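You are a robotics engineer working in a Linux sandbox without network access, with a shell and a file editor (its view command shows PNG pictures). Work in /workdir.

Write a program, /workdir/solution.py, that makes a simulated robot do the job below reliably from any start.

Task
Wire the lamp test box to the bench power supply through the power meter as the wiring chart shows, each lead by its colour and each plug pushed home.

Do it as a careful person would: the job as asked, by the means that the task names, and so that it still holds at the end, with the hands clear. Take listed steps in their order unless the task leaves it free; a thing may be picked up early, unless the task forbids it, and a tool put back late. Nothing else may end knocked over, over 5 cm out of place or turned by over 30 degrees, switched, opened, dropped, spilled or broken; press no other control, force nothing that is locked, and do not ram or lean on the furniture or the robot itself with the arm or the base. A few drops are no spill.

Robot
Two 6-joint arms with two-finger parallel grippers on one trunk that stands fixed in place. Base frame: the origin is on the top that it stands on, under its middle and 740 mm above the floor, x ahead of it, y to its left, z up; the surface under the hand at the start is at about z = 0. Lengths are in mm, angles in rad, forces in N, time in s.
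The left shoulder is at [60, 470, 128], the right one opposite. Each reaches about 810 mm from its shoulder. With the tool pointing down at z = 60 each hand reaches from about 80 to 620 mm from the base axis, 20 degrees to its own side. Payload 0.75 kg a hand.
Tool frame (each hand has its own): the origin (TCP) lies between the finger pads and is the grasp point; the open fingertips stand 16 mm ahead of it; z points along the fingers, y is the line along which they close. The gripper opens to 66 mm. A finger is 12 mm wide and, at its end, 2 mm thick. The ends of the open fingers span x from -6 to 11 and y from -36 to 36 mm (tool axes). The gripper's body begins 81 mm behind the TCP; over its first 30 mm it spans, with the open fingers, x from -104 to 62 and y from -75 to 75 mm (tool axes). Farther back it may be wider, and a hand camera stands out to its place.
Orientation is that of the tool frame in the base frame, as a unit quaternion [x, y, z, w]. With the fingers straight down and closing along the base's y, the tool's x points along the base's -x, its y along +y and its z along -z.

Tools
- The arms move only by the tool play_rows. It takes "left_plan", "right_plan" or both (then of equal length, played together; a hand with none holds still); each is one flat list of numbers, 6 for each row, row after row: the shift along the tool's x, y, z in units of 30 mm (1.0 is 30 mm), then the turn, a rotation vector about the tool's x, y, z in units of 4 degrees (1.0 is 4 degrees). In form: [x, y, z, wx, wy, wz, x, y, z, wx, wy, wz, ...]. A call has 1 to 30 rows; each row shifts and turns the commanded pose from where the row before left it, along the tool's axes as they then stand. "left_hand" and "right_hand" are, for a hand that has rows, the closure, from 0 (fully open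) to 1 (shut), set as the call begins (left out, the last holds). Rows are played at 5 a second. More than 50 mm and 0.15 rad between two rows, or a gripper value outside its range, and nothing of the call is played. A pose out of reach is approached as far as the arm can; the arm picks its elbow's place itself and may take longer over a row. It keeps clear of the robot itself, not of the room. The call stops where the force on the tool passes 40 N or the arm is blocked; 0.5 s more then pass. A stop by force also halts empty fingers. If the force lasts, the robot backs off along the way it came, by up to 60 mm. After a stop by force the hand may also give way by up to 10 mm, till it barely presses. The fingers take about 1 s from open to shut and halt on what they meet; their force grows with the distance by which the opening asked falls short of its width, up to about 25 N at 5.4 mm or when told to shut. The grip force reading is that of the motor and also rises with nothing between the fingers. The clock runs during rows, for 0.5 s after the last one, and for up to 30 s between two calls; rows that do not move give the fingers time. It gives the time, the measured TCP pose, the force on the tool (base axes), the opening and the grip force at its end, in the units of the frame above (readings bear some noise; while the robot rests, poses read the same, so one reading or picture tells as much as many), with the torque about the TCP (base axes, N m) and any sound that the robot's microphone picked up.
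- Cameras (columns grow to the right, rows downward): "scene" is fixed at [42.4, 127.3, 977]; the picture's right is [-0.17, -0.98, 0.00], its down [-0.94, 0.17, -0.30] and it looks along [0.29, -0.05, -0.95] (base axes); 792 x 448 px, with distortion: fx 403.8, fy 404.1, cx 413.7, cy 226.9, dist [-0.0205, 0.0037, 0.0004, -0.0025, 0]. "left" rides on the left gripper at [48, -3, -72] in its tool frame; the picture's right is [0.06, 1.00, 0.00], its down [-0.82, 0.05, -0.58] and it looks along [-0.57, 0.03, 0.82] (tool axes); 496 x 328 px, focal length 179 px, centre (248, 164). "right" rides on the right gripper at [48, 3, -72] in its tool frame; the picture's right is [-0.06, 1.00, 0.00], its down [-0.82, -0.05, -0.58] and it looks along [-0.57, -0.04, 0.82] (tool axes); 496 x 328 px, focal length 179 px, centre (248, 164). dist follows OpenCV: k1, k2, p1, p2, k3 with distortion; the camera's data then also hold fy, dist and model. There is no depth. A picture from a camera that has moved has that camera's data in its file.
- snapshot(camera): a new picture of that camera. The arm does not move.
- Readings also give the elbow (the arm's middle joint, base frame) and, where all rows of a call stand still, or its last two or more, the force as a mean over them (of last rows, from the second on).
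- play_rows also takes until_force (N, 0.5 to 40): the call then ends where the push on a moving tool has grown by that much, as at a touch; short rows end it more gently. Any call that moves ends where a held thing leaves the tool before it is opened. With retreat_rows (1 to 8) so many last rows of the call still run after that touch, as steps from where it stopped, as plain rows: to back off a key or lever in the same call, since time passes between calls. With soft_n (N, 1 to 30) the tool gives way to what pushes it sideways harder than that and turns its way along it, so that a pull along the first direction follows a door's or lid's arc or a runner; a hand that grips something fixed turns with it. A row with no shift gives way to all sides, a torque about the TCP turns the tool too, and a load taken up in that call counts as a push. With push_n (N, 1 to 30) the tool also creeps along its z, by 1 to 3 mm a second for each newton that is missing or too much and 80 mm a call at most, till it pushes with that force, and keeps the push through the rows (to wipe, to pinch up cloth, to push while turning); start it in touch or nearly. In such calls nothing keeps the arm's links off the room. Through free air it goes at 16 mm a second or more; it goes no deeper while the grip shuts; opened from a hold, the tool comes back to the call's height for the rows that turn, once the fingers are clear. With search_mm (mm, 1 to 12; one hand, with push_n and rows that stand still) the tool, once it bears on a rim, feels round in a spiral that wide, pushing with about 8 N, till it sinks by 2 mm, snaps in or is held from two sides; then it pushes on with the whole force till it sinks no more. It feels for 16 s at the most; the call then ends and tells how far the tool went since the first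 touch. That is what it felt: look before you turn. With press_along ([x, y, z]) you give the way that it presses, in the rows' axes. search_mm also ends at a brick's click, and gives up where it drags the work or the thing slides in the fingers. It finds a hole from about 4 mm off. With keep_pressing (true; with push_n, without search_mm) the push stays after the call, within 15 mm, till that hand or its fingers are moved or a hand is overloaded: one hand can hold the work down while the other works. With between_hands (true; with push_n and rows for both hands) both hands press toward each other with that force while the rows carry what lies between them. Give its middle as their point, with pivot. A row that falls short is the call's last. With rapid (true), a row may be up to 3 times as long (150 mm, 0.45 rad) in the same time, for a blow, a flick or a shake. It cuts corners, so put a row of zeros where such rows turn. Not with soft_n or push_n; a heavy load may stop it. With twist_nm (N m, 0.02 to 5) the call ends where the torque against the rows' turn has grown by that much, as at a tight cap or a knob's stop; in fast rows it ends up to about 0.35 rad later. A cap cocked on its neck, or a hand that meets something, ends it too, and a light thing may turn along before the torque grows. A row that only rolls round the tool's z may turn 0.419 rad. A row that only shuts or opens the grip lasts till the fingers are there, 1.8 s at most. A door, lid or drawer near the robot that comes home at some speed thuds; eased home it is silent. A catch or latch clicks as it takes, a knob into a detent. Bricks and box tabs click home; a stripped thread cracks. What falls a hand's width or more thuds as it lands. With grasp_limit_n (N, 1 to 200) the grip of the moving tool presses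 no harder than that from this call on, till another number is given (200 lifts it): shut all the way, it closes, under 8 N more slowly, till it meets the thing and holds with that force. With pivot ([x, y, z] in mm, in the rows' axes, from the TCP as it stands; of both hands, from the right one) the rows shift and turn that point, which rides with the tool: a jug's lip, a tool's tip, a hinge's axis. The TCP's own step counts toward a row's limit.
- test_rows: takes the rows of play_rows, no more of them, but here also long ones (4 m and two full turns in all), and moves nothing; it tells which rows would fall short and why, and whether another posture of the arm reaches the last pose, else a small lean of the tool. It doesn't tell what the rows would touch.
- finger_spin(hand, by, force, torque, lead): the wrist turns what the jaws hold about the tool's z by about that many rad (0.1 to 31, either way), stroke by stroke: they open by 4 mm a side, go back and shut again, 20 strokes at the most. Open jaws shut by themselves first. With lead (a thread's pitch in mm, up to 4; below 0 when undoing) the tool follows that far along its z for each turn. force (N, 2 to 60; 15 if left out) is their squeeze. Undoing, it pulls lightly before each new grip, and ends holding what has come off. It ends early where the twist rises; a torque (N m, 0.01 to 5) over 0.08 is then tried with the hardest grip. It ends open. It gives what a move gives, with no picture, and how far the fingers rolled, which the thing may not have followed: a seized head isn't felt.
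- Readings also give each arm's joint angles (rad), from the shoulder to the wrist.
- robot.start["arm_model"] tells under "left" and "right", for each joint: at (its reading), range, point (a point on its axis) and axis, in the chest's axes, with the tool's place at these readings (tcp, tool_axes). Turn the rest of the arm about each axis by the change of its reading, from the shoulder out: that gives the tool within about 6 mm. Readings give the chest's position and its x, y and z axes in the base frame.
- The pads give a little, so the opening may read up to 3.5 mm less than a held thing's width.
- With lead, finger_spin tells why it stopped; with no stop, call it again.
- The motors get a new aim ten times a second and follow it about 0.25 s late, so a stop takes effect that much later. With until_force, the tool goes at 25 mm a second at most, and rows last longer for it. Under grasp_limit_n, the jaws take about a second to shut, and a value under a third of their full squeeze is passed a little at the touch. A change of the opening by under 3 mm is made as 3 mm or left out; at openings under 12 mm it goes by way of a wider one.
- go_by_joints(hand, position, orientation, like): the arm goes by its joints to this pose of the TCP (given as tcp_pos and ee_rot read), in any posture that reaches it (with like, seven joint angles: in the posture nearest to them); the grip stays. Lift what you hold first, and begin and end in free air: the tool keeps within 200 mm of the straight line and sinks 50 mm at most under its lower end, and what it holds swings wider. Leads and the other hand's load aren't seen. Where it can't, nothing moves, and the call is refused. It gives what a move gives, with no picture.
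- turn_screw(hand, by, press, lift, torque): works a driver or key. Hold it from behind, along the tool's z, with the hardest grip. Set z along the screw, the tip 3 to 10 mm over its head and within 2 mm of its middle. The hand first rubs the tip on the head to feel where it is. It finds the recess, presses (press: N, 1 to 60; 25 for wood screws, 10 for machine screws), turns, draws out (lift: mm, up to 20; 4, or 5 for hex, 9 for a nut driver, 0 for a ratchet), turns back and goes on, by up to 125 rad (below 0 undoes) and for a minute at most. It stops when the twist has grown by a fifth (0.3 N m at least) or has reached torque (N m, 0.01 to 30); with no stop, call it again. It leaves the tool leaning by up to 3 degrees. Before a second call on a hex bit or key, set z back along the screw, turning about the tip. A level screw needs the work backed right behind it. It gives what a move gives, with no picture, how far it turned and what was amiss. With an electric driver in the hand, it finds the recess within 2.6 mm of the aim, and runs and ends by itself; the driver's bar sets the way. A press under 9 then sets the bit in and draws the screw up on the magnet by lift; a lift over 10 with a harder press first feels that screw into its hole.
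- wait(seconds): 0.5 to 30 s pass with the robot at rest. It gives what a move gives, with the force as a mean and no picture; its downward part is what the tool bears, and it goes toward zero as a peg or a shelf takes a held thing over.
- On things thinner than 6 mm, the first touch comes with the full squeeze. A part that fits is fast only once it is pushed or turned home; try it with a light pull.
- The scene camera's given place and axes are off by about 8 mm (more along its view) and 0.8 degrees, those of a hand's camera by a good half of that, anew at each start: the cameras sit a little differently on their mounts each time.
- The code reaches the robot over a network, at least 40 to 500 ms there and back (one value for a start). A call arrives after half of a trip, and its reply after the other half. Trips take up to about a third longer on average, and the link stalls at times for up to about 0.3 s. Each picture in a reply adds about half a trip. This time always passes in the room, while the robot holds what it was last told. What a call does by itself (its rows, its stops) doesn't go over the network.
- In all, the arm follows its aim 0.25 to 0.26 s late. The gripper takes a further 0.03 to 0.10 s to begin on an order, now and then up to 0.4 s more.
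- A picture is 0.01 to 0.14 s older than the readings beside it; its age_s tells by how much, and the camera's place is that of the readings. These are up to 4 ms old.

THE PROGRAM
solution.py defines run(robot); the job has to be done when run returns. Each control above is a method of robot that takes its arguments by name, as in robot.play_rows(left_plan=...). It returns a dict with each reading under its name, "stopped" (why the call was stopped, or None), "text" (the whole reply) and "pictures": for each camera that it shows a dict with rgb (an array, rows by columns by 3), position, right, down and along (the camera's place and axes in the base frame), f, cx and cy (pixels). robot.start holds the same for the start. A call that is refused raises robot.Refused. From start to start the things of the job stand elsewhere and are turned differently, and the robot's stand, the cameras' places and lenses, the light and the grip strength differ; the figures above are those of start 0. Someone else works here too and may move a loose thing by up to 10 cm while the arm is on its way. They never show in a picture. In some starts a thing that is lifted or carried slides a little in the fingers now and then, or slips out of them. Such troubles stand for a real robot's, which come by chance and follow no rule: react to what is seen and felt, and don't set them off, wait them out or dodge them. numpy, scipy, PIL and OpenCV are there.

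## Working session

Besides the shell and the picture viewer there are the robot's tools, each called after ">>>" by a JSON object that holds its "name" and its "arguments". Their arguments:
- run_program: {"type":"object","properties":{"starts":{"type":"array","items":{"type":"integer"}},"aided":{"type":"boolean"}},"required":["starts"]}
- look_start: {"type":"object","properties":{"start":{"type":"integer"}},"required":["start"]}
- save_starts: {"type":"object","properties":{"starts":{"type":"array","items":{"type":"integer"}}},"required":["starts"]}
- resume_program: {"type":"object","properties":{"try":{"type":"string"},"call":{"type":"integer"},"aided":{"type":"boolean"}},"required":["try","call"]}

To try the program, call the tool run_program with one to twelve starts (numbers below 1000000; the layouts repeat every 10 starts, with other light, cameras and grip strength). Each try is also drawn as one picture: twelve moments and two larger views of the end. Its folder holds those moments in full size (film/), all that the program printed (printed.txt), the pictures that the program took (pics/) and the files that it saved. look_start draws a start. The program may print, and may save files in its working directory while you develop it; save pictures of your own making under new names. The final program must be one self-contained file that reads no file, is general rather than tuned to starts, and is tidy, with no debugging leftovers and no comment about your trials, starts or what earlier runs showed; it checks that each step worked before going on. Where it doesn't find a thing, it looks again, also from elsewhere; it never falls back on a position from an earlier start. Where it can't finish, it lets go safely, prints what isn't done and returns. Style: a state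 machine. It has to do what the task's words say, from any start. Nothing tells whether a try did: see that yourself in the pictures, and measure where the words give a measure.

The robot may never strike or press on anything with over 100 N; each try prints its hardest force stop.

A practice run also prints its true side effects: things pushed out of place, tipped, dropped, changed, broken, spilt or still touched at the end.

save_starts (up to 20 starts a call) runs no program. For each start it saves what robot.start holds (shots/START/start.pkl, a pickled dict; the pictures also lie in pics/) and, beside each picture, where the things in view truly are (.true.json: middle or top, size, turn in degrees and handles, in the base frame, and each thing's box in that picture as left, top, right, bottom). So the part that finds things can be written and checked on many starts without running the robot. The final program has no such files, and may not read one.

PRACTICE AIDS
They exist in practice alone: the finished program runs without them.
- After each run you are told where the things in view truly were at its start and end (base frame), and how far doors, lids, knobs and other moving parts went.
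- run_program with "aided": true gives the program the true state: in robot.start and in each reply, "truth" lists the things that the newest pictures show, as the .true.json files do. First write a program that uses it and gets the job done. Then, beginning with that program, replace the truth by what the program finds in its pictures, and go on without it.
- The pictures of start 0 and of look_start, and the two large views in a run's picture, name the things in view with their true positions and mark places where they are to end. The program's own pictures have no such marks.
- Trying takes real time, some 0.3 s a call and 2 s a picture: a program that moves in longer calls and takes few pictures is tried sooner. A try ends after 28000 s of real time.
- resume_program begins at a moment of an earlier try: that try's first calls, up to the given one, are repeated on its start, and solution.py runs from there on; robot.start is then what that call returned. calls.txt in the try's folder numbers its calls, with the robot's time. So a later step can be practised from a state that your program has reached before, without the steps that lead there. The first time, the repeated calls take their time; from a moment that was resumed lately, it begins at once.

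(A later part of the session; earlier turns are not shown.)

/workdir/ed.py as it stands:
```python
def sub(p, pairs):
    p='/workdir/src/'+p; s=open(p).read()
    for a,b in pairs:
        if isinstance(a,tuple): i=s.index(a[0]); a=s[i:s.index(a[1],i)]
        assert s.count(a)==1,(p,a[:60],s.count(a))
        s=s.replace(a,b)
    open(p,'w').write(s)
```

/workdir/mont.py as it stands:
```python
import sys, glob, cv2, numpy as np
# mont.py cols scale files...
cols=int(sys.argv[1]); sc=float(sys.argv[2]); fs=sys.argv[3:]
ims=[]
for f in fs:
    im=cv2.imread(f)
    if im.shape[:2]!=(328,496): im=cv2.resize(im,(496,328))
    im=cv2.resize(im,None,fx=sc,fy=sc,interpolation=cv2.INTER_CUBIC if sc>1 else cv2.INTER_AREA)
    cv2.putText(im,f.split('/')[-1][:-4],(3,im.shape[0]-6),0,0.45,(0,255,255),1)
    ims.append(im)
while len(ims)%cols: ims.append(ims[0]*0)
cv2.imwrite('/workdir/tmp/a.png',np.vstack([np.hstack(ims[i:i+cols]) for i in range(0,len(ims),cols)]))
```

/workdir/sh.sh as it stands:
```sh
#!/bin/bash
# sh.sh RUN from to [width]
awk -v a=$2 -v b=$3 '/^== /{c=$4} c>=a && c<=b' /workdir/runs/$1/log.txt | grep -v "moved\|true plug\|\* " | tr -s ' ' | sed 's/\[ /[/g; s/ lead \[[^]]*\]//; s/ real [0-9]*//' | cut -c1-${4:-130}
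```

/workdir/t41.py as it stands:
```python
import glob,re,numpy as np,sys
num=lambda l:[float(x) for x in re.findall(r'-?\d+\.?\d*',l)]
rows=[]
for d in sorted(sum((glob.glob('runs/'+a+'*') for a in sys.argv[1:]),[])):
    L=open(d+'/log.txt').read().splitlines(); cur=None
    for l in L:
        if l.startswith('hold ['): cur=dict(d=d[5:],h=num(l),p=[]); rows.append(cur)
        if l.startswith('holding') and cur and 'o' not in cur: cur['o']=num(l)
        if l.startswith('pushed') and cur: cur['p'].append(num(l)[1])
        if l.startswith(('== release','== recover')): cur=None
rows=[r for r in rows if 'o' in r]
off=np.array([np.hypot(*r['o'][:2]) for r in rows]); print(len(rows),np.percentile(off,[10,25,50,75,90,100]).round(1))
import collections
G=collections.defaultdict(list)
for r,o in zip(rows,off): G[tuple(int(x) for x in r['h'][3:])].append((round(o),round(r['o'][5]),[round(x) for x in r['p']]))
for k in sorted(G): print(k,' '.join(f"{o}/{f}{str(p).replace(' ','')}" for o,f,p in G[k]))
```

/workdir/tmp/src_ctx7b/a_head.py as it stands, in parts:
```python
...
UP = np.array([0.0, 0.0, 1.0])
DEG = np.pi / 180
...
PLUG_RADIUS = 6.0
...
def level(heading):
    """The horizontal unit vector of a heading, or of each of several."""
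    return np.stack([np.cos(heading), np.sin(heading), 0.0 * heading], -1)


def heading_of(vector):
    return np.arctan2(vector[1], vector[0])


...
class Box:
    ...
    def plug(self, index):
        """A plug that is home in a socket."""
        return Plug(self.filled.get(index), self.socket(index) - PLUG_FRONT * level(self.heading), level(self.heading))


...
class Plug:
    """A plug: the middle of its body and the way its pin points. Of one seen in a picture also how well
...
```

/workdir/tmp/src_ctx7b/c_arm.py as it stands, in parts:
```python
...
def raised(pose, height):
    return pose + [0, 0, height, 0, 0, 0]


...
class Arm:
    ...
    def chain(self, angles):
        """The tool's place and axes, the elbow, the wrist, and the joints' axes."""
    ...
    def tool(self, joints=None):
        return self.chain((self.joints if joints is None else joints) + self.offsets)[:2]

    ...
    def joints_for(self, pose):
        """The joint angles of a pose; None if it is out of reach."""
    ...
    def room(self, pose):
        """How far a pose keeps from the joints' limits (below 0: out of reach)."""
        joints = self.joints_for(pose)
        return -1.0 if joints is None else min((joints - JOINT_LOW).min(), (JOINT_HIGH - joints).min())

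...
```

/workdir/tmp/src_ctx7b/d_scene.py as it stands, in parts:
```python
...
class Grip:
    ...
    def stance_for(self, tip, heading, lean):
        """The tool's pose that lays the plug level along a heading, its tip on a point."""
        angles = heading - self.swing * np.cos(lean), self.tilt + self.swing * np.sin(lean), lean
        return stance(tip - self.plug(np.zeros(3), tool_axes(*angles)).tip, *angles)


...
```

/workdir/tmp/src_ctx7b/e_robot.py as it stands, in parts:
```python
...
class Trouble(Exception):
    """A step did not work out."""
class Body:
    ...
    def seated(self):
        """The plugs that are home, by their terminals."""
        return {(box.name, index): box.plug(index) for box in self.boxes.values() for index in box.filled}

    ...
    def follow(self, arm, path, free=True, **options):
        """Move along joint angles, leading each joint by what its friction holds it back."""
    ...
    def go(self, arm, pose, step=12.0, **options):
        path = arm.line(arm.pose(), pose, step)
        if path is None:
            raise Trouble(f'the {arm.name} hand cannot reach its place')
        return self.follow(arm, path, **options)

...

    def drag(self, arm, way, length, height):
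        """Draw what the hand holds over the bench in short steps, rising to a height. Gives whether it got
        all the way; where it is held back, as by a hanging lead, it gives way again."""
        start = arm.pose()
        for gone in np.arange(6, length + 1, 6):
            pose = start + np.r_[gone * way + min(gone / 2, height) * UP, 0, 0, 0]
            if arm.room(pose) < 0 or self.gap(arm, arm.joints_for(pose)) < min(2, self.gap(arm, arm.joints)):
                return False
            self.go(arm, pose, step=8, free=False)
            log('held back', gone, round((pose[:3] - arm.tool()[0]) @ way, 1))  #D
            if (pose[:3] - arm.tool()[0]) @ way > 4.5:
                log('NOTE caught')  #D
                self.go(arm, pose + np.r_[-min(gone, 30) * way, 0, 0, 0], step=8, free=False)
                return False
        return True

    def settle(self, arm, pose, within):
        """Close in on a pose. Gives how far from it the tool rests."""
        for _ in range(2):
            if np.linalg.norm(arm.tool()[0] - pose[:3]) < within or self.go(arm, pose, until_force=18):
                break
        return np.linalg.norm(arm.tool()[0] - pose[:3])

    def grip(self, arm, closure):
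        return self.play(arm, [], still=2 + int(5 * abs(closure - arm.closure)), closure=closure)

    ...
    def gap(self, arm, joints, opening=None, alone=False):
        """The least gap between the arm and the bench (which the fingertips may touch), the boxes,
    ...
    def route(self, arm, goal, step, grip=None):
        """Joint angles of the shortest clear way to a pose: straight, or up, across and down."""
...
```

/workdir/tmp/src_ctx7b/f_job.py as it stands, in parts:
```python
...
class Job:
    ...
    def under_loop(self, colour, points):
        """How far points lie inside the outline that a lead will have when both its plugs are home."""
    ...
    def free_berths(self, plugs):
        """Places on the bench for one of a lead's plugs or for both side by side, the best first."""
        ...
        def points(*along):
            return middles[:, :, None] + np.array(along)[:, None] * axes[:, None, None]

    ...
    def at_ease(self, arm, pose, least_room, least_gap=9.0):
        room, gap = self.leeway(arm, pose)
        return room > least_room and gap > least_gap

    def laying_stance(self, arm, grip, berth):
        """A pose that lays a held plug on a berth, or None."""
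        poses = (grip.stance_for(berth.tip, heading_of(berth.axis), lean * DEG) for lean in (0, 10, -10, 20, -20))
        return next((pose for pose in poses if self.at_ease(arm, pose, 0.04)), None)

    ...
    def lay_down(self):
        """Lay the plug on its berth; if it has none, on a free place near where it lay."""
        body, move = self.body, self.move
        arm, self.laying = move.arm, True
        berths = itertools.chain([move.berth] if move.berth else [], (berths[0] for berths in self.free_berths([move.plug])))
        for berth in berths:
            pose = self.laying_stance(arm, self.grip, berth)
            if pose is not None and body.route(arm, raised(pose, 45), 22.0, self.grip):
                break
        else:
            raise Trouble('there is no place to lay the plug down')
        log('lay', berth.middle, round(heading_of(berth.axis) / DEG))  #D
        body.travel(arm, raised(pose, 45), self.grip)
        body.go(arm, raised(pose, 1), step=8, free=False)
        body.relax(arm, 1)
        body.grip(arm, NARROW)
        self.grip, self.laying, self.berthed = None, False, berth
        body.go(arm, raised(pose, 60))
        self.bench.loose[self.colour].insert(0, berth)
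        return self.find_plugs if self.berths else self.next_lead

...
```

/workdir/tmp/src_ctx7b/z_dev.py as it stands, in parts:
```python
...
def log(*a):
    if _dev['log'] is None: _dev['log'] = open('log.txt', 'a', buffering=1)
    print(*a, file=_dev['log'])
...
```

```bash
cd /workdir; python sm.py -t 038 | cut -c1-200; python sm.py 038_start67 | cut -c1-200; python t41.py 038; grep -h "standing out" runs/038*/log.txt | tr -s ' '
```

```text
##### 038_start60
##### 038_start61
##### 038_start63
##### 038_start64
##### 038_start65
##### 038_start66
##### 038_start67
@304 v089 red L shift [358 221] lean 28 backs out lay [222 147 6] -90 {326:heard: pop}
##### 038_start68
##### 038_start69
@341 v096 black L supply1 [294 215] lean -12 T:v100 lift black lies badly in fingers lay [246 125 6] -45
##### 038_start72
##### 038_start67
@40 v019 yellow R lamp0 [367 112] lean -16 wiggles -6 E-13 P15
@88 v029 yellow L meter2 [322 92] lean 0 E-12 P15
@122 v039 blue R lamp1 [192 3] lean 0 backs out E-12 P15
@171 v049 blue R meter3 [179 -5] lean 0 E-13 P15
@205 v059 black L supply1 [228 146] lean 0 E-11 P15
@238 v069 black L meter1 [193 167] lean 0 E-12 P15
@271 v079 red L supply0 [350 277] lean 20 E-10 P15
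@304 v089 red L shift [358 221] lean 28 backs out lay [222 147 6] -90 {326:heard: pop}
@336 v096 red L meter0 [245 150] lean 0 E-11 P15
@369 v106 black L meter1 [354 131] lean 24 E-11 P15
20 [ 0.5  1.2  1.6  7.4 15.8 18.8]
(-90, 57, -15) 0/28[20]
(-75, 35, 0) 2/27[20] 1/22[18]
(-75, 43, -30) 1/27[16]
(-75, 43, 0) 1/24[24]
(-60, 43, -30) 2/26[20] 1/24[18]
(-60, 43, 0) 1/28[20] 1/28[19]
(-45, 35, -15) 2/30[23] 1/24[20]
(-45, 43, -15) 3/28[20] 16/26[21]
(-45, 50, -15) 14/25[19] 14/27[21]
(-30, 35, -30) 5/27[19]
(-30, 43, -30) 19/25[21] 16/25[21]
(-15, 25, -30) 1/24[22] 2/28[18]
standing out [-0.1 0.2 0.6 -0.8 -0.1 0.1 0.4 -0.4] 8
standing out [ 0.5 -0.5 0.1 -0.2 1.4 -1.2 0.5 -0.5] 8
standing out [ 0.4 -0.4 -0.4 0.7 0.8 -1.2 0.3 -0.3] 8
standing out [-0.2 0.2 -0.4 0.4 0.5 -0.5 -0.4 0.4] 8
standing out [ 0.4 -0.6 1.9 -1.4 0.7 -0.7 1.2 -1.2] 8
standing out [ 0.3 -0.3 0.7 -0.7 -0.2 0.4 0.9 -1.2] 8
standing out [ 2. -0.6 0.6 -0.6 0.1 -0.1] 6
standing out [ 0. -0.4 1.4 -0.9 1. -1. 0.3 -0.3] 8
standing out [ 0.4 -0.4 0.6 -0.6 -0.4 0.5 1. -1. ] 8
standing out [ 0.4 -0.4 -0.1 -0.2 1.8 -1.1 -0.3 0.3] 8
standing out [ 0.1 -0.1 0. -0.5 1.7 -0.9 0.2 -0.2] 8
```

```bash
cd /workdir && grep bother runs/038_start67/log.txt | sed 's/np.float64//g' | cut -c1-150; ./sh.sh 038_start67 313 333 100 | sed 's/ F \[[^]]*\]//' | sed -n 1,50p | grep -v "^ \. 31[0-9]"; python mont.py 4 0.62 runs/038_start67/v0{79,89,92,93}.png
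```

```text
bother {'red': (-1.3, 'black'), 'black': (1.9, 'yellow'), 'yellow': (-1.5, 'black'), 'blue': (1.9, 'yellow')}
bother {'red': (-1.3, 'black'), 'black': (-1.1, 'yellow'), 'yellow': (-3.3,), 'blue': (-2.1,)}
bother {'red': (-1.3, 'black'), 'black': (-2.1,), 'blue': (-2.1,)}
bother {'red': (-1.3, 'black'), 'black': (-2.1,), 'blue': (-1.8,)}
bother {'red': (-1.3, 'black'), 'black': (-2.1,)}
bother {'red': (-2.3, 'black'), 'black': (-1.9,)}
bother {'red': (-3.3,)}
bother {'red': (-3.1,)}
bother {'red': (-2.2,), 'black': (0.0,)}
bother {'black': (-3.6,)}
== lift call 314 t 567.8
held back 6 0.1
held back 12 0.1
held back 18 0.9
held back 24 -0.6
held back 30 0.5
NOTE backs out
 . 320 l [321. 226.4 82.4] w 10.6
grip (array([5.6, 0.1, -15.7]), 25.1, -0.2) [3.0]
== lay_down call 321 t 577.0
lay [222. 147.35625256 6. ] -90
 . 322 l [244.8 160.6 69.1] w 10.6
 . 323 l [243.8 154.1 30.3] w 10.6
 . 324 l [245.6 153. 31.1] w 10.6
 . 325 l [248.8 153.2 31.7] w 21.7
 . 326 l [201.6 144.1 80.6] w 23.5 heard: pop
== next_lead call 326 t 588.9
== check_work call 326 t 588.9
 . 327 l [326. 105.9 124.6] w 66.0
fit_box meter 4 4 [-0.6 0.3 -0. ] 1.3
 . 329 l [266.1 401.8 213. ] w 66.0
 . 330 r [318.1 -63. 129.2] w 66.0
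fit_box lamp 2 2 [-2. -0.1 -0.3] 0.9
 . 332 r [269. -399.3 215.4] w 66.0
 . 333 l [325.2 261.6 129.8] w 66.0
fit_box supply 2 2 [-4. -4.5 0.8] 2.2
standing out [2. -0.6 0.6 -0.6 0.1 -0.1] 6
```

View /workdir/tmp/a.png

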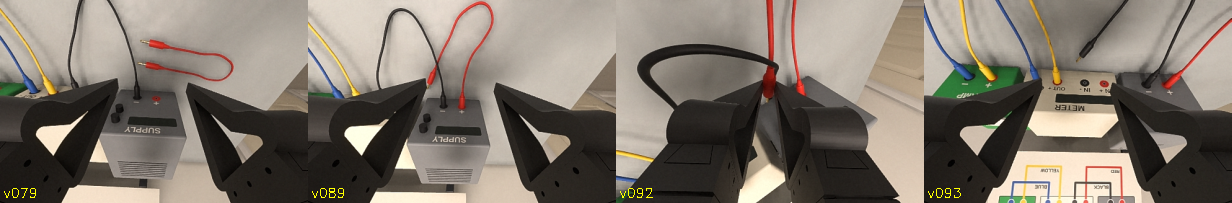

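```bash
cd /workdir && ./sh.sh 038_start69 341 356 100 | grep -v "^ \. " | tr '\n' ';'; cat > e1.py <<'EOF'
from ed import sub
sub('e_robot.py', [(("    def drag(self, arm, way, length, height):", "    def settle(self, arm, pose, within):"), '''    def creep(self, arm, path):
        """Follow a path row by row. Gives whether the hand got through; where it is held back, as by a
        hanging lead, it goes back a little."""
        passed = [arm.joints]
        for joints in path:
            goal = arm.tool(joints)[0]
            way = goal - arm.tool(passed[-1])[0]
            self.follow(arm, [joints], free=False)
            log('held back', round((goal - arm.tool()[0])[:2] @ way[:2] / (np.linalg.norm(way) + 0.1), 1))  #D
            if (goal - arm.tool()[0])[:2] @ way[:2] > 5.5 * (np.linalg.norm(way) + 0.1):
                log('NOTE caught')  #D
                self.follow(arm, passed[:-7:-1], free=False)
                return False
            passed.append(joints)
        return True

    def drag(self, arm, way, length, height):
        """Draw what the hand holds over the bench, rising to a height. Gives whether it got all the way."""
        start, least = arm.pose(), min(2, self.gap(arm, arm.joints) - 0.5)
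        poses = [start + np.r_[gone * way + min(gone / 2, height) * UP, 0, 0, 0] for gone in np.arange(6, length + 1, 6)]
        clear = list(itertools.takewhile(lambda pose: arm.room(pose) > 0 and self.gap(arm, arm.joints_for(pose)) > least, poses))
        return self.creep(arm, map(arm.joints_for, clear)) and len(clear) == len(poses)

''')])
sub('f_job.py', [(('''        """Lay the plug on its berth; if it has none''', "        body.go(arm, raised(pose, 1), step=8, free=False)"), '''        """Lay the plug on its berth; if it has none, on a free place near where it lay. Where a hanging
        lead holds it back, or no place is free, it is laid straight down."""
        body, move = self.body, self.move
        arm, self.laying, path = move.arm, True, None
        hanging = {plug.colour for plug in body.seated().values()} - {self.colour}
        wary = any(self.under_loop(colour, move.plug.points(-40, 0, 30)).max() > -20 for colour in hanging)
        for berth in itertools.chain([move.berth] if move.berth else [], (berths[0] for berths in self.free_berths([move.plug]))):
            pose = self.laying_stance(arm, self.grip, berth)
            if pose is not None and (path := body.route(arm, raised(pose, 45), 7.0 if wary else 22.0, self.grip)):
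                break
        if not (path and (body.creep(arm, path) if wary else not body.follow(arm, path, still=2))):
            held, self.berths = self.grip.plug(*arm.tool()), []
            berth = Plug(self.colour, np.r_[held.middle[:2], PLUG_RADIUS], level(heading_of(held.axis)))
            pose = self.grip.stance_for(berth.tip, heading_of(berth.axis), arm.pose()[5])
            if not self.at_ease(arm, pose, 0.0, 1.0):
                raise Trouble('there is no place to lay the plug down')
        log('lay', berth.middle, round(heading_of(berth.axis) / DEG))  #D
''')])
EOF
python e1.py && python build.py runs/038_start67/state0321_lay_down.pkl && python nm.py 038_start69 98 100 3 && python -c "
import cv2; im=cv2.imread('/workdir/tmp/a.png'); cv2.imwrite('/workdir/tmp/a.png',cv2.resize(im,None,fx=.7,fy=.7,interpolation=cv2.INTER_AREA))"
```

```text
== choose_move call 341 t 552.8;move black left ('supply', 1) [294. 215. 6.] tilt 24 lean -12 cost 2.3;== check_box call 341 t 552.8;fit_box supply 2 2 [-0.8 0.2 -0.1] 0.1;== pick call 343 t 559.7;plug [291.5 218. 6. ] -49.9 0.83 clutter 0.44;along 0.0;fingers 12.5 7.0;plug [287.9 225. 6. ] -48.4 0.74 clutter 0.34;along 0.0;fingers 12.5 7.0;== take_hold call 348 t 568.0;touch err [1.6 -0.4 0.7];in hand [4.1 -4.9 -14.7] w 10.4;== lift call 352 t 572.5;grip (array([18.6, 0.7, -15.9]), 22.8, 2.8) [11.3];TROUBLE lift the black plug lies badly in the fingers;== recover call 354 t 574.7;== lay_down call 355 t 576.5;lay [246. 125.75192493 6. ] -45;2233 lines
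```

View /workdir/tmp/a.png

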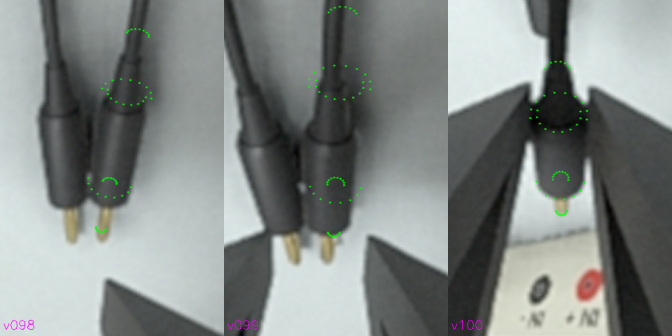

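>>> {"name": "resume_program", "arguments": {"try": "038_start67", "call": 321, "aided": true}}

```text
start 67: the program ran to its end; ended at 703 s after 81 calls; force stops 0; side effects: none; picture: runs/039_start67/film.png
truly, at the start (base frame, mm): red test lead middle [346.0, 377.0, 3.0]; red banana plug middle [312.0, 280.0, 6.0], turned -9.0 degrees; red banana plug middle [351.0, 274.0, 6.0], turned 173.0 degrees; black test lead middle [261.0, 243.0, 3.0]; black banana plug middle [194.0, 165.0, 6.0], turned -39.0 degrees; black banana plug middle [228.0, 145.0, 6.0], turned -32.0 degrees; yellow test lead middle [319.0, 26.0, 3.0]; yellow banana plug middle [331.0, 129.0, 6.0], turned -21.0 degrees; yellow banana plug middle [369.0, 116.0, 6.0], turned -19.0 degrees; blue test lead middle [205.0, -100.0, 3.0]; blue banana plug middle [195.0, 3.0, 6.0], turned 179.0 degrees; blue banana plug middle [235.0, -1.0, 6.0], turned -178.0 degrees; lamp test box middle [485.0, -65.0, 48.0], turned -90.0 degrees; power meter middle [485.0, 100.0, 51.0], turned -90.0 degrees; bench power supply middle [479.0, 270.0, 66.0], turned -90.0 degrees
truly, at the end (base frame, mm): red test lead middle [305.0, 227.0, 19.0]; red banana plug middle [401.0, 164.0, 36.0], turned 85.0 degrees; red banana plug middle [401.0, 290.0, 36.0], turned -89.0 degrees; black test lead middle [305.0, 193.0, 21.0]; black banana plug middle [401.0, 126.0, 36.0], turned 89.0 degrees; black banana plug middle [401.0, 250.0, 36.0], turned -99.0 degrees; yellow test lead middle [304.0, 15.0, 21.0]; yellow banana plug middle [401.0, 74.0, 36.0], turned -91.0 degrees; yellow banana plug middle [400.0, -45.0, 36.0], turned -90.0 degrees; blue test lead middle [305.0, -24.0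, 20.0]; blue banana plug middle [401.0, 36.0, 36.0], turned 92.0 degrees; blue banana plug middle [400.0, -85.0, 36.0], turned -91.0 degrees; blue workshop t-shirt middle [328.0, -492.0, 44.0], its own corners (two of the hem, then the upper outer ends) [[422.0, -484.0, 4.0], [318.0, -512.0, 2.0], [409.0, -364.0, 12.0], [397.0, -552.0, 1.0]], the middle of its top edge [218.0, -460.0, 4.0], 12% lying open; bench power supply middle [480.0, 270.0, 66.0], turned -90.0 degrees; power meter middle [486.0, 100.0, 51.0], turned -90.0 degrees; lamp test box middle [485.0, -65.0, 48.0], turned -90.0 degrees
all eight plugs are home
```

```bash
cd /workdir && python sm.py 039 | cut -c1-200; grep "held back" runs/039*/log.txt | awk '{printf "%s ", $3}'
```

```text
##### 039_start67
 caught lay [267 182 6] -62
@357 v093 red L meter0 [271 185] lean -4 backs out E-10 P15
2.0 1.8 1.8 1.1 1.6 1.2 2.3 2.8 3.1 2.3 3.0 2.9 2.3 3.2 2.4 2.2 3.5 2.6 2.2 1.5 2.3 1.7 1.9 2.4 2.1 3.4 3.2 4.3 5.6 0.1 1.2 1.0 0.8 0.6 
```

```bash
cd /workdir && wc -l src/*.py && cat build.py && cat src/a_head.py
```

```text
   137 src/a_head.py
   409 src/b_vision.py
   163 src/c_arm.py
   327 src/d_scene.py
   204 src/e_robot.py
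   926 src/f_job.py
    66 src/z_dev.py
  2232 total
import sys,re,glob
final='final' in sys.argv
res=[a for a in sys.argv[1:] if a.endswith('.pkl')]
src=''.join(open(f).read() for f in sorted(glob.glob('/workdir/src/[a-y]_*.py')))
if final: src=''.join(l for l in src.splitlines(True) if not l.rstrip().endswith('#D'))
else: src+=open('/workdir/src/z_dev.py').read()+f'RESUME = {res[0].replace("runs/","") if res else None!r}\n'
if 'exp' in sys.argv: src+=open('/workdir/exp.py').read()
open('/workdir/solution.py','w').write(src); compile(src,'solution.py','exec'); print(len(src.splitlines()),'lines')
"""Wire the lamp test box to the bench supply through the power meter, as the chart shows.

Lengths are in mm, angles in rad, forces in N. Everything is found with the two hand cameras.
"""
import itertools
import re
from dataclasses import dataclass, field, replace

import cv2
import numpy as np
from scipy.optimize import least_squares
from scipy.spatial.transform import Rotation

UP = np.array([0.0, 0.0, 1.0])
DEG = np.pi / 180
COLOURS = ('red', 'black', 'yellow', 'blue')

# A banana plug, as pieces of cones (from, radius, to, radius) along its axis. The origin is the
# middle of its body, and the pin points toward plus.
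PLUG_RADIUS = 6.0
PLUG_FRONT, PLUG_TIP, PLUG_TAIL = 12.5, 29.5, -24.5
PLUG_SHELL = ((-12.1, 5.7, PLUG_FRONT, 5.85), (PLUG_TAIL, 2.3, -12.1, 4.4), (-29.0, 1.75, PLUG_TAIL, 1.75))
PLUG_PIN = (PLUG_FRONT, 1.9, PLUG_TIP - 0.5, 1.5)
PLUG_ENDS = (((9, 5.85, PLUG_FRONT, 5.85), PLUG_PIN), ((-12.1, 5.7, -11, 5.7), PLUG_SHELL[1]))  # what the fingers leave bare
SEATED_NOSE = 14.5  # from the middle of a seated plug's outline to the panel
BRASS = 0.42  # how yellow a pin looks, next to yellow plastic

# The boxes: width, depth, height, and the sockets as (offset to the left, colour of the collar).
SOCKET_HEIGHT, COLLAR_RADIUS = 36.0, 9.0
BOX_SIZE = {'supply': (130, 150, 132), 'meter': (180, 150, 102), 'lamp': (120, 150, 95)}
BOX_SOCKETS = {'supply': ((20, 'red'), (-20, 'black')),
               'meter': ((64, 'red'), (26, 'black'), (-26, 'red'), (-64, 'black')),
               'lamp': ((20, 'red'), (-20, 'black'))}

# The part of the bench on which leads are looked for, as a grid of points.
BENCH_STEP, CABLE_STEP = 1.5, 5.0
BENCH = np.stack(np.broadcast_arrays(np.arange(90, 470, BENCH_STEP)[:, None], np.arange(-400, 560, BENCH_STEP), PLUG_RADIUS), -1)

# The chart: its terminals' places from left to right, and the light that each ink takes from the paper.
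CHART_DOTS = (-159, -125, -52, -20, 24, 56, 125, 159)
CHART_INKS = {'red': (0.1, 0.7, 0.7), 'black': (0.7, 0.7, 0.7), 'yellow': (0.03, 0.15, 0.65), 'blue': (0.7, 0.55, 0.25)}

# Outline of one finger as its camera sees it (tool axes, y from the pad's face).
FINGER_OUTLINE = np.array([[18.8, 28.4, -42.5], [7.4, 1.5, 16.0], [7.4, 0.3, 16.0],
                           [-2.4, 0.3, 16.0], [-27.2, 7.0, -53.5]])
PAD_MIDDLE = np.array([2.5, 0.0, 11.0])  # where the pads bear on a plug
FINGERTIP = np.array([7.4, 0.0, 16.0])  # the corner of the fingers that meets the bench first
GRIP_TILT = 24 * DEG  # the pin then shows between the fingers, and the hand clears the boxes
GRIP_BACK = 6.0  # the tool point's place behind the middle of a plug's body


# ---------------------------------------------------------------------------------- geometry

def unit(vector):
    return vector / np.linalg.norm(vector)


def level(heading):
    """The horizontal unit vector of a heading, or of each of several."""
    return np.stack([np.cos(heading), np.sin(heading), 0.0 * heading], -1)


def heading_of(vector):
    return np.arctan2(vector[1], vector[0])


def wrap(angle):
    return (angle + np.pi) % (2 * np.pi) - np.pi


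def turn(rotation_vector):
    return cv2.Rodrigues(np.asarray(rotation_vector, float))[0]


def turn_between(axes_from, axes_to):
    """The rotation vector, in the first axes, that carries them into the second."""
    return Rotation.from_matrix(axes_from.T @ axes_to).as_rotvec()


def rot_y(angle):
    c, s = np.cos(angle), np.sin(angle)
    return np.array([[c, 0, s], [0, 1, 0], [-s, 0, c]])


def rot_z(angle):
    c, s = np.cos(angle), np.sin(angle)
    return np.array([[c, -s, 0], [s, c, 0], [0, 0, 1]])


def tool_axes(heading, tilt, lean=0.0):
    """Fingers down, tilted toward the heading and rolled about it (plus: the wrist to the right)."""
    return rot_z(heading) @ turn([lean, 0, 0]) @ rot_y(np.pi - tilt)


@dataclass
class Box:
    """A box on the bench: the middle of its front face's foot, the way plugs go in, the colour of
    the plug that stands in each of its sockets, and the sockets whose plug is not yet home."""
    name: str
    foot: np.ndarray
    heading: float
    filled: dict = field(default_factory=dict)
    ajar: set = field(default_factory=set)

    def point(self, inward, left, height):
        return self.foot + rot_z(self.heading) @ [inward, left, height]

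    def socket(self, index):
        return self.point(0, BOX_SOCKETS[self.name][index][0], SOCKET_HEIGHT)

    def plug(self, index):
        """A plug that is home in a socket."""
        return Plug(self.filled.get(index), self.socket(index) - PLUG_FRONT * level(self.heading), level(self.heading))


@dataclass(eq=False)
class Plug:
    """A plug: the middle of its body and the way its pin points. Of one seen in a picture also how well
    it matched, how clearly it showed, and how much of each lead lies in the way of taking it."""
    colour: str
    middle: np.ndarray
    axis: np.ndarray
    match: float = 0.0
    clearness: float = 0.0
    clutter: dict = field(default_factory=dict)

    @property
    def tip(self):
        return self.middle + PLUG_TIP * self.axis

    def points(self, *along):
        return self.middle + np.outer(along, self.axis)

    def balls(self):
        """The plug and the stiff first stretch of its cable as balls (x, y, z, radius)."""
        along = np.arange(8, -41, -8)
        return np.column_stack([self.points(*along), np.where(along > -20, PLUG_RADIUS, 3.5)])
```

```bash
cd /workdir && sed -n 1,420p src/b_vision.py
```

```text
# ------------------------------------------------------------------------------------ vision

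def sample(image, pixels):
    """Bilinear samples of a float image; NaN outside it."""
    flat = np.nan_to_num(pixels.reshape(-1, 2), nan=-9).clip(-9, 9999).astype(np.float32)
    padded = np.pad(flat, ((0, 1024 - len(flat) % 1024), (0, 0))).reshape(-1, 1024, 2)
    values = cv2.remap(image, padded, None, cv2.INTER_LINEAR, borderValue=(np.nan,) * 4)
    return values.reshape(-1, *image.shape[2:])[:len(flat)].reshape(pixels.shape[:-1] + image.shape[2:])


def outside_distance(points, pixels):
    """How far pixels lie outside the convex hull of some picture points (below 0: inside)."""
    hull = cv2.convexHull(points.astype(np.float32), returnPoints=False).ravel()
    corners = points[hull]
    edges = np.roll(corners, -1, 0) - corners
    normals = edges[:, ::-1] * [1, -1] / (np.linalg.norm(edges, axis=1, keepdims=True) + 1e-9)
    return (pixels @ normals.T - (corners * normals).sum(1)).max(1)


def coverage(distance, blur):
    return 0.5 - 0.5 * np.tanh(distance / blur)


def pixels_near(points, margin, shape):
    """The whole pixels within a margin of the hull of some picture points."""
    low = np.clip(points.min(0) - margin, 0, shape[1::-1]).astype(int)
    high = np.clip(points.max(0) + margin + 1, 0, shape[1::-1]).astype(int)
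    grid = np.stack(np.meshgrid(np.arange(low[0], high[0]), np.arange(low[1], high[1])), -1).reshape(-1, 2)
    return grid[outside_distance(points, grid) < margin]


class View:
    """A hand camera's picture, with the camera's place and the share of each colour per pixel."""

    def __init__(self, picture, arm, joints, opening):
        self.arm, self.joints, self.opening = arm, joints, opening
        self.rgb = picture['rgb'].astype(np.float32)
        self.focal = picture['f']
        self.centre = np.array([picture['cx'], picture['cy']]) - 0.5
        self.place()
        self.paint()

    def place(self):
        """Take the camera's place from the arm's present calibration."""
        self.position, self.axes = self.arm.camera(self.joints)

    def project(self, points):
        local = (points - self.position) @ self.axes
        return self.centre + self.focal * local[..., :2] / np.maximum(local[..., 2:], 1.0)

    def rays(self, pixels):
        flat = (pixels - self.centre) / self.focal
        return np.concatenate([flat, np.ones_like(flat[..., :1])], -1) @ self.axes.T

    def on_level(self, pixels, height):
        rays = self.rays(pixels)
        return self.position + rays * (self.position[2] - height) / np.maximum(-rays[..., 2:], 1e-3)

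    def scale_at(self, point):
        """Pixels per mm at a point."""
        return self.focal / max((point - self.position) @ self.axes[:, 2], 1.0)

    def finger_outlines(self, mount):
        outlines = []
        for side in (-1, 1):
            local = ((FINGER_OUTLINE + [0, self.opening / 2, 0]) * [1, side, 1] - mount) @ self.arm.mount_axes
            outlines.append(self.centre + self.focal * local[:, :2] / local[:, 2:])
        return outlines

    def paint(self):
        hidden = np.zeros(self.rgb.shape[:2], np.uint8)
        for side, outline in zip((-1, 1), self.finger_outlines(self.arm.mount)):
            shoulder = 0.62 * outline[0] + 0.38 * outline[1]
            foot = 2 * outline[4] - outline[3]
            shape = [shoulder, *outline[1:], foot, foot + [900 * side, 0], shoulder + [900 * side, 0]]
            cv2.fillPoly(hidden, [np.rint(shape).astype(np.int32)], 1)
        margin = 3 if self.arm.mount_known else 21
        self.free = cv2.dilate(hidden, np.ones((margin, margin), np.uint8)) == 0
        shades = self.rgb[self.free]
        plain = shades[(shades.min(1) > 0.7 * shades.max(1)) & (shades.max(1) < 250)]
        plain = plain[plain.sum(1) >= np.median(plain.sum(1))]
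        self.white = np.median(plain, 0)
        self.balanced = self.rgb / self.white
        red, green, blue = cv2.split(self.balanced)
        self.light = np.maximum(np.maximum(red, green), blue)
        top = self.light + 0.04
        shares = {'red': ((red - green) / top - 0.25 * (green - blue).clip(0) * 2 / top - 0.04) / 0.62,
                  'yellow': ((np.minimum(red, green) - blue) / top - 0.04) / 0.58,
                  'blue': ((blue - red) / top - 0.04) / 0.62}
        ground = cv2.GaussianBlur(np.where(self.free, self.light, np.float32(0.7)), (0, 0), 1)
        span = max(37, int(23 * self.focal / self.position[2]) | 1)  # wider than two plugs
        ground = cv2.morphologyEx(ground, cv2.MORPH_CLOSE, np.ones((span, span)))
        grey = 1 - np.clip(2.5 * (self.light - self.balanced.min(2)) / top - 0.5, 0, 1)
        shares['black'] = grey * (0.66 - self.light / (ground + 0.02)) / 0.32
        self.share = {name: np.where(self.free, share.clip(0, 1), np.nan).astype(np.float32)
                      for name, share in shares.items()}

    def at(self, image, points):
        return sample(image, self.project(points))


def fit_mount(views):
    """Where the camera sits on the hand, from the outline of the open fingers."""
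    light = np.max([view.light for view in views], 0)
    ground = np.maximum(cv2.dilate(cv2.GaussianBlur(light, (0, 0), 1), np.ones((9, 9))), 0.6)
    dark = np.clip((ground - light) / (ground - 0.17), 0, 1)
    view = views[0]
    mount = view.arm.mount
    tips = np.vstack([outline[1:4] for outline in view.finger_outlines(mount)])
    region = pixels_near(tips, 60, light.shape)

    def distance(place, pixels):
        return np.min([outside_distance(outline, pixels) for outline in view.finger_outlines(place)], 0)

    for blur, band in ((8.0, 18), (3.0, 7), (1.2, 3)):
        pixels = region[np.abs(distance(mount, region)) < band]
        seen = (cv2.GaussianBlur(dark, (0, 0), 0.75 * blur) if blur > 2 else dark)[pixels[:, 1], pixels[:, 0]]
        mount = least_squares(lambda place: coverage(distance(place, pixels), blur) - seen, mount,
                              loss='soft_l1', f_scale=0.2, diff_step=1e-3, max_nfev=20).x
    return mount


def cone_points(plug, cone):
    """The two rims of a piece of a plug."""
    across = unit(np.cross(plug.axis, UP + [0.01, 0.02, 0]))
    angles = np.linspace(0, 2 * np.pi, 16, endpoint=False)[:, None]
    circle = np.cos(angles) * across + np.sin(angles) * np.cross(plug.axis, across)
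    return plug.middle + np.vstack([cone[0] * plug.axis + cone[1] * circle, cone[2] * plug.axis + cone[3] * circle])


def plug_silhouette(view, plug, pixels, blur):
    """How much of each pixel the plug's shell covers, and how much its bare pin."""
    shell = np.min([outside_distance(view.project(cone_points(plug, cone)), pixels) for cone in PLUG_SHELL], 0)
    pin = outside_distance(view.project(cone_points(plug, PLUG_PIN)), pixels)
    shell = coverage(shell, blur)
    return shell, coverage(pin, blur) * (1 - shell)


def covered_by(view, plug, margin=2.5):
    """A function that tells which pixels a plug covers."""
    outlines = [view.project(cone_points(plug, part)) for part in (*PLUG_SHELL, PLUG_PIN)]
    return lambda pixels: np.min([outside_distance(outline, pixels) for outline in outlines], 0) < margin


def fit_plug(view, plug_at, spread, hidden=None):
    """Lay a plug's silhouette over the picture. plug_at makes a plug from some numbers, each expected
    within its spread of 0. hidden tells the pixels where the plug's colour says nothing."""
    numbers = np.zeros(len(spread))
    for blur in (2.0, 1.0):
        plug = plug_at(numbers)
        outline = view.project(cone_points(plug, (-27, 5.0, PLUG_TIP + 3, 5.0)))
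        pixels = pixels_near(outline, 3 * view.scale_at(plug.middle) + 2, view.light.shape)
        pixels = pixels[view.free[pixels[:, 1], pixels[:, 0]]]
        if hidden:
            pixels = pixels[~hidden(pixels)]
        if len(pixels) < 60:
            return plug
        shares = {name: view.share[name][pixels[:, 1], pixels[:, 0]] for name in COLOURS}
        own, brass = shares[plug.colour], shares['yellow']
        weight = 1 - np.max([shares[name] for name in COLOURS if name not in (plug.colour, 'black')], 0)

        def misfit(values):
            shell, pin = plug_silhouette(view, plug_at(values), pixels, blur)
            if plug.colour == 'yellow':
                errors = [(shell + BRASS * pin - own) * weight]
            else:
                errors = [(shell - own) * weight * (1 - pin), BRASS * pin - np.minimum(brass, BRASS)]
            return np.concatenate(errors + [values / spread])

        numbers = solve(misfit, numbers, np.full(len(spread), 0.05), 8, robust=0.35)
    plug = plug_at(numbers)
    shell, pin = plug_silhouette(view, plug, pixels, 1.0)
    own = np.maximum(own - pin, 0)
    overlap = (np.minimum(shell, own) * weight).sum() / ((np.maximum(shell, own) * weight).sum() + 3)
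    pin_seen = (pin * np.minimum(brass / BRASS, 1)).sum() / (pin.sum() + 2)
    plug.match = overlap + 0.2 * pin_seen
    return plug


def solve(errors_of, start, steps, rounds, robust=1e9):
    """Damped Gauss-Newton; errors beyond the robust size count less."""
    def cost(errors):
        return np.log1p((errors / robust) ** 2).sum()

    values, damping = np.array(start, float), 1e-3
    errors = errors_of(values)
    for _ in range(rounds):
        slopes = np.array([(errors_of(values + shift) - errors) / step for step, shift in zip(steps, np.diag(steps))])
        weighted = slopes / (1 + (errors / robust) ** 2)
        normal = weighted @ slopes.T
        for _ in range(5):
            change = -np.linalg.solve(normal + np.diag(damping * np.diag(normal) + 1e-9), weighted @ errors)
            trial = errors_of(values + change)
            if cost(trial) <= cost(errors):
                values, errors, damping = values + change, trial, damping / 4
                break
            damping = 8 * damping + 0.05
        if np.all(np.abs(change) < steps):
            break
    return values


def fit_lying_plug(view, guess, neighbour=None):
    def plug_at(values):
        return Plug(guess.colour, guess.middle + [values[0], values[1], 0], rot_z(values[2] * DEG) @ guess.axis)

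    return fit_plug(view, plug_at, np.array([15.0, 15.0, 40.0]), neighbour and covered_by(view, neighbour, 1.5))


def fit_pair(view, first, second):
    """Two plugs of one colour that lie close together, each fitted with the other one masked."""
    for _ in range(2):
        second = fit_lying_plug(view, second, first)
        first = fit_lying_plug(view, first, second)
    return first, second


def apart(plug, other):
    """Whether two sightings leave room for each other."""
    offset = plug.middle - other.middle
    return np.linalg.norm(offset) > 10.5 and abs(offset @ np.cross(UP, other.axis)) + 0.2 * np.linalg.norm(offset) > 8


def fit_seated_plug(view, box, index):
    """A plug that should stand in a socket, from the part of it that shows in front of the collar."""
    guess = box.plug(index)

    def plug_at(values):
        return Plug(guess.colour, guess.middle + [values[0], values[1], 0], rot_z(values[2] * DEG) @ guess.axis)

    behind = view.project(cone_points(guess, (PLUG_FRONT - 2, COLLAR_RADIUS + 2, PLUG_TIP + 8, COLLAR_RADIUS + 2)))
    return fit_plug(view, plug_at, np.array([15.0, 15.0, 20.0]), lambda pixels: outside_distance(behind, pixels) < 0)


def find_plugs(view, colour, shown):
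    """The plugs of one colour that lie on the shown part of the bench, the best match first."""
    share = np.nan_to_num(view.at(view.share[colour], BENCH)) * shown
    thick = cv2.GaussianBlur(share.astype(np.float32), (0, 0), 2.4)
    count, labels, stats, _ = cv2.connectedComponentsWithStats((thick > 0.56).astype(np.uint8))

    def merit(plug):
        return plug.match + 0.3 * cable_behind(view, plug)

    plugs = []
    for label in range(1, count):
        if 12 < stats[label, cv2.CC_STAT_AREA] < 900:
            spots = BENCH[labels == label]
            guesses = plug_guesses(view, colour, spots)
            fits = [fit_lying_plug(view, guess) for guess in guesses]
            if len(guesses) > 2 and max(plug.match for plug in fits) < 0.88:
                pairs = [fit_pair(view, *pair) for pair in (*itertools.product(guesses[:2], guesses[2:4]), *pair_guesses(colour, spots))]
                fits += max((pair for pair in pairs if apart(*pair)), key=lambda pair: sum(map(merit, pair)), default=[])
            plugs += fits
    kept = []
    for plug in sorted(plugs, key=merit, reverse=True):
        if all(apart(plug, other) for other in kept):
            kept.append(plug)
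    return [plug for plug in kept if plug.match > 0.72 and cable_behind(view, plug) > 0 and
            np.isfinite(view.at(view.share[colour], plug.points(-26, 0, 24))).all()]


def cable_behind(view, plug):
    """From -1 to 1, how much more a cable leaves the plug's tail than its tip."""
    found = []
    for start, way in ((PLUG_TAIL, -1), (PLUG_TIP - 4, 1)):
        fans = np.array([way * rot_z(bend * DEG) @ plug.axis for bend in range(-40, 41, 4)])
        spots = plug.middle + start * plug.axis - 2 * UP + fans[:, None] * np.arange(9, 28, 3)[:, None]
        shares = view.at(view.share[plug.colour], spots)
        found.append(np.where(np.isnan(shares), 0.3, shares).mean(1).max())
    return found[0] - found[1]


def plug_guesses(view, colour, spots):
    """Ways in which a plug could lie on a thick patch of its colour, each both ways round."""
    inside = [(s, t) for s in (-10, -5, 0, 5, 10) for t in (-4, 0, 4)]
    outside = [(s, t) for s in (-10, -5, 0, 5, 10) for t in (-10, 10)] + [(s, t) for s in (-20, 20) for t in (-6, 6)]
    pattern = np.array(inside + outside, float)
    signs = np.r_[np.full(len(inside), 1 / len(inside)), np.full(len(outside), -0.6 / len(outside))]
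    headings = np.arange(0, np.pi, 7.5 * DEG)
    offsets = np.array([np.outer(pattern[:, 0], level(h)) + np.outer(pattern[:, 1], level(h + np.pi / 2)) for h in headings])
    scores = np.nan_to_num(view.at(view.share[colour], spots[:, None, None] + offsets)) @ signs
    guesses = []
    while len(guesses) < 4 and scores.max() > 0.45:
        spot, heading = np.unravel_index(scores.argmax(), scores.shape)
        axis = level(headings[heading])
        guesses += [Plug(colour, spots[spot], axis), Plug(colour, spots[spot], -axis)]
        away = spots - spots[spot]
        scores[(np.abs(away @ axis) < 22) & (np.abs(away @ np.cross(UP, axis)) < 10)] = 0
    return guesses


def pair_guesses(colour, spots):
    """Two plugs side by side on a broad patch, pointing one way along it or the other."""
    middle = spots.mean(0)
    axis = np.linalg.svd(spots - middle, full_matrices=False)[2][0]
    return [[Plug(colour, middle + 4 * way + side * np.cross(UP, way), way) for side in (-6.5, 6.5)] for way in (axis, -axis)]


def collar_score(view, centres, heading, colour):
    """From 0 to 1, how plainly a collar of this colour stands at each centre; NaN where unseen."""
    angles = np.linspace(0, 2 * np.pi, 12, endpoint=False)
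    circle = np.outer(np.cos(angles), level(heading + np.pi / 2)) + np.outer(np.sin(angles), UP)
    image = view.share['red'] if colour == 'red' else np.where(view.free, view.light, np.nan).astype(np.float32)
    inner, outer = (view.at(image, centres[..., None, :] + radius * circle) for radius in (7.2, 12.0))
    contrast = (inner - outer) / 0.6 if colour == 'red' else (1 - inner / (outer + 0.01)) / 0.35
    seen = np.isfinite(contrast).mean(-1)
    return np.where(seen > 0.6, np.nan_to_num(contrast).clip(-0.5, 1).mean(-1) / (seen + 1e-6), np.nan)


def face_kind(view, box):
    """Which box a front face belongs to, by its colour."""
    spots = np.array([box.point(0, offset + side, height) for offset, _ in BOX_SOCKETS[box.name]
                      for side in (-16, 16) for height in (26, 36, 44)])
    pixels = view.project(spots)
    shades = sample(view.balanced, pixels)[np.isfinite(sample(view.share['red'], pixels))]
    if len(shades) < 4:
        return None
    red, green, blue = np.median(shades, 0)
    if green > 1.35 * red:
        return 'lamp'
    return 'meter' if red > 1.05 * blue and green > 0.33 else 'supply' if green < 0.6 else None


def find_boxes(view, seated=None):
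    """The boxes whose sockets show in a picture. seated gives the plugs that are home, by their terminals."""
    step, seated = 2.0, seated or {}
    xs, ys = np.arange(250, 540, step), np.arange(-340, 520, step)
    grid = np.stack(np.broadcast_arrays(xs[:, None], ys, SOCKET_HEIGHT), -1)
    wanted = (np.linalg.norm(grid - view.position, axis=-1) < 380) & np.isfinite(view.at(view.share['red'], grid))
    collars = {}
    for colour in ('red', 'black'):
        scores = np.full(wanted.shape, np.nan, np.float32)
        scores[wanted] = np.fmax(*[collar_score(view, grid[wanted], h * DEG, colour) for h in (-15, 15)])
        collars[colour] = np.where(np.isnan(scores), np.nan, cv2.dilate(np.nan_to_num(scores), np.ones((3, 3))))
    bodies = {}
    for colour in {plug.colour for plug in seated.values()}:
        share = np.nan_to_num(view.at(view.share[colour], grid))
        bodies[colour] = np.where(wanted, cv2.dilate(cv2.GaussianBlur(share, (0, 0), 1.8), np.ones((3, 3))), np.nan)

    def shifted(scores, heading, inward, left):
        return np.roll(scores, np.rint(-(rot_z(heading) @ [inward, left, 0])[:2] / step).astype(int), (0, 1))

    boxes = []
    for name, sockets in BOX_SOCKETS.items():
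        trials = []
        for heading in np.arange(-45, 46, 3) * DEG:
            layers = []
            for index, (offset, colour) in enumerate(sockets):
                layer = shifted(collars[colour], heading, 0, offset)
                if (name, index) in seated:
                    body = [shifted(bodies[seated[name, index].colour], heading, inward, offset) for inward in (-10, -22, -32)]
                    layer = np.fmax(layer, 0.5 * body[0] + 0.4 * body[1] + 0.3 * body[2])
                layers.append(layer)
            seen = np.isfinite(layers).sum(0)
            total = np.nansum(layers, 0) / np.maximum(seen, 1) + 0.03 * seen
            total[(seen < min(3, len(sockets))) | (np.fmin.reduce(layers) < 0.55)] = 0
            for _ in range(3):
                i, j = np.unravel_index(total.argmax(), total.shape)
                if total[i, j] > 0.72:
                    trials.append((total[i, j] - 0.02 * abs(heading), Box(name, grid[i, j] * [1, 1, 0], heading)))
                total[:, max(j - 12, 0):j + 13] = 0
        trials.sort(key=lambda trial: -trial[0])
        boxes += [box for box in [next((box for _, box in trials if face_kind(view, box) == name), None)] if box]
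    return boxes


def fit_collar(view, guess, heading, hidden=None):
    """The middle of a socket from its collar's outer edge, and the edge's contrast over the misfit.
    hidden tells, for some pixels, which of them something else covers."""
    inward, left = level(heading), level(heading + np.pi / 2)
    sight = unit(guess - view.position)
    across = unit(np.cross(sight, UP))
    frame = np.array([across, np.cross(across, sight), sight])
    scale = view.scale_at(guess)
    angles = np.linspace(0, 2 * np.pi, 16, endpoint=False)
    circle = np.outer(np.cos(angles), left) + np.outer(np.sin(angles), UP)

    def radii(values, rays):
        centre = guess + values @ frame
        hits = view.position + rays * ((centre - view.position) @ inward / (rays @ inward))[:, None]
        return np.linalg.norm(hits - centre, axis=1)

    values, quality = np.zeros(3), 0.0
    for blur in (1.6, 1.0):
        pixels = pixels_near(view.project(guess + values @ frame + 13.5 * circle), 1, view.light.shape)
        radius = radii(values, view.rays(pixels))
        usable = (radius > 5.5) & (radius < 13.5) & view.free[pixels[:, 1], pixels[:, 0]]
        if hidden:
            usable &= ~hidden(pixels)
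        if usable.sum() < 0.3 * len(pixels) or usable.sum() < 25:
            return guess, 0.0
        pixels = pixels[usable]
        rays, shades = view.rays(pixels), view.balanced[pixels[:, 1], pixels[:, 0]] ** 1.5
        slope = (pixels - pixels.mean(0)) / (10 * scale)

        def misfit(trial):
            nonlocal quality
            inside = coverage((radii(trial, rays) - COLLAR_RADIUS) * scale, blur)[:, None]
            terms = np.hstack([inside, 1 - inside, (1 - inside) * slope])
            colours = np.linalg.lstsq(terms, shades, rcond=None)[0]
            errors = (terms @ colours - shades) / (np.linalg.norm(colours[0] - colours[1]) + 0.01)
            quality = 1 / np.sqrt(3 * np.mean(errors ** 2))
            return np.r_[errors.ravel(), trial[2] / 60]

        values = solve(misfit, values, np.array([0.02, 0.02, 0.1]), 10, robust=0.25)
    misfit(values)
    return guess + values @ frame, quality
```

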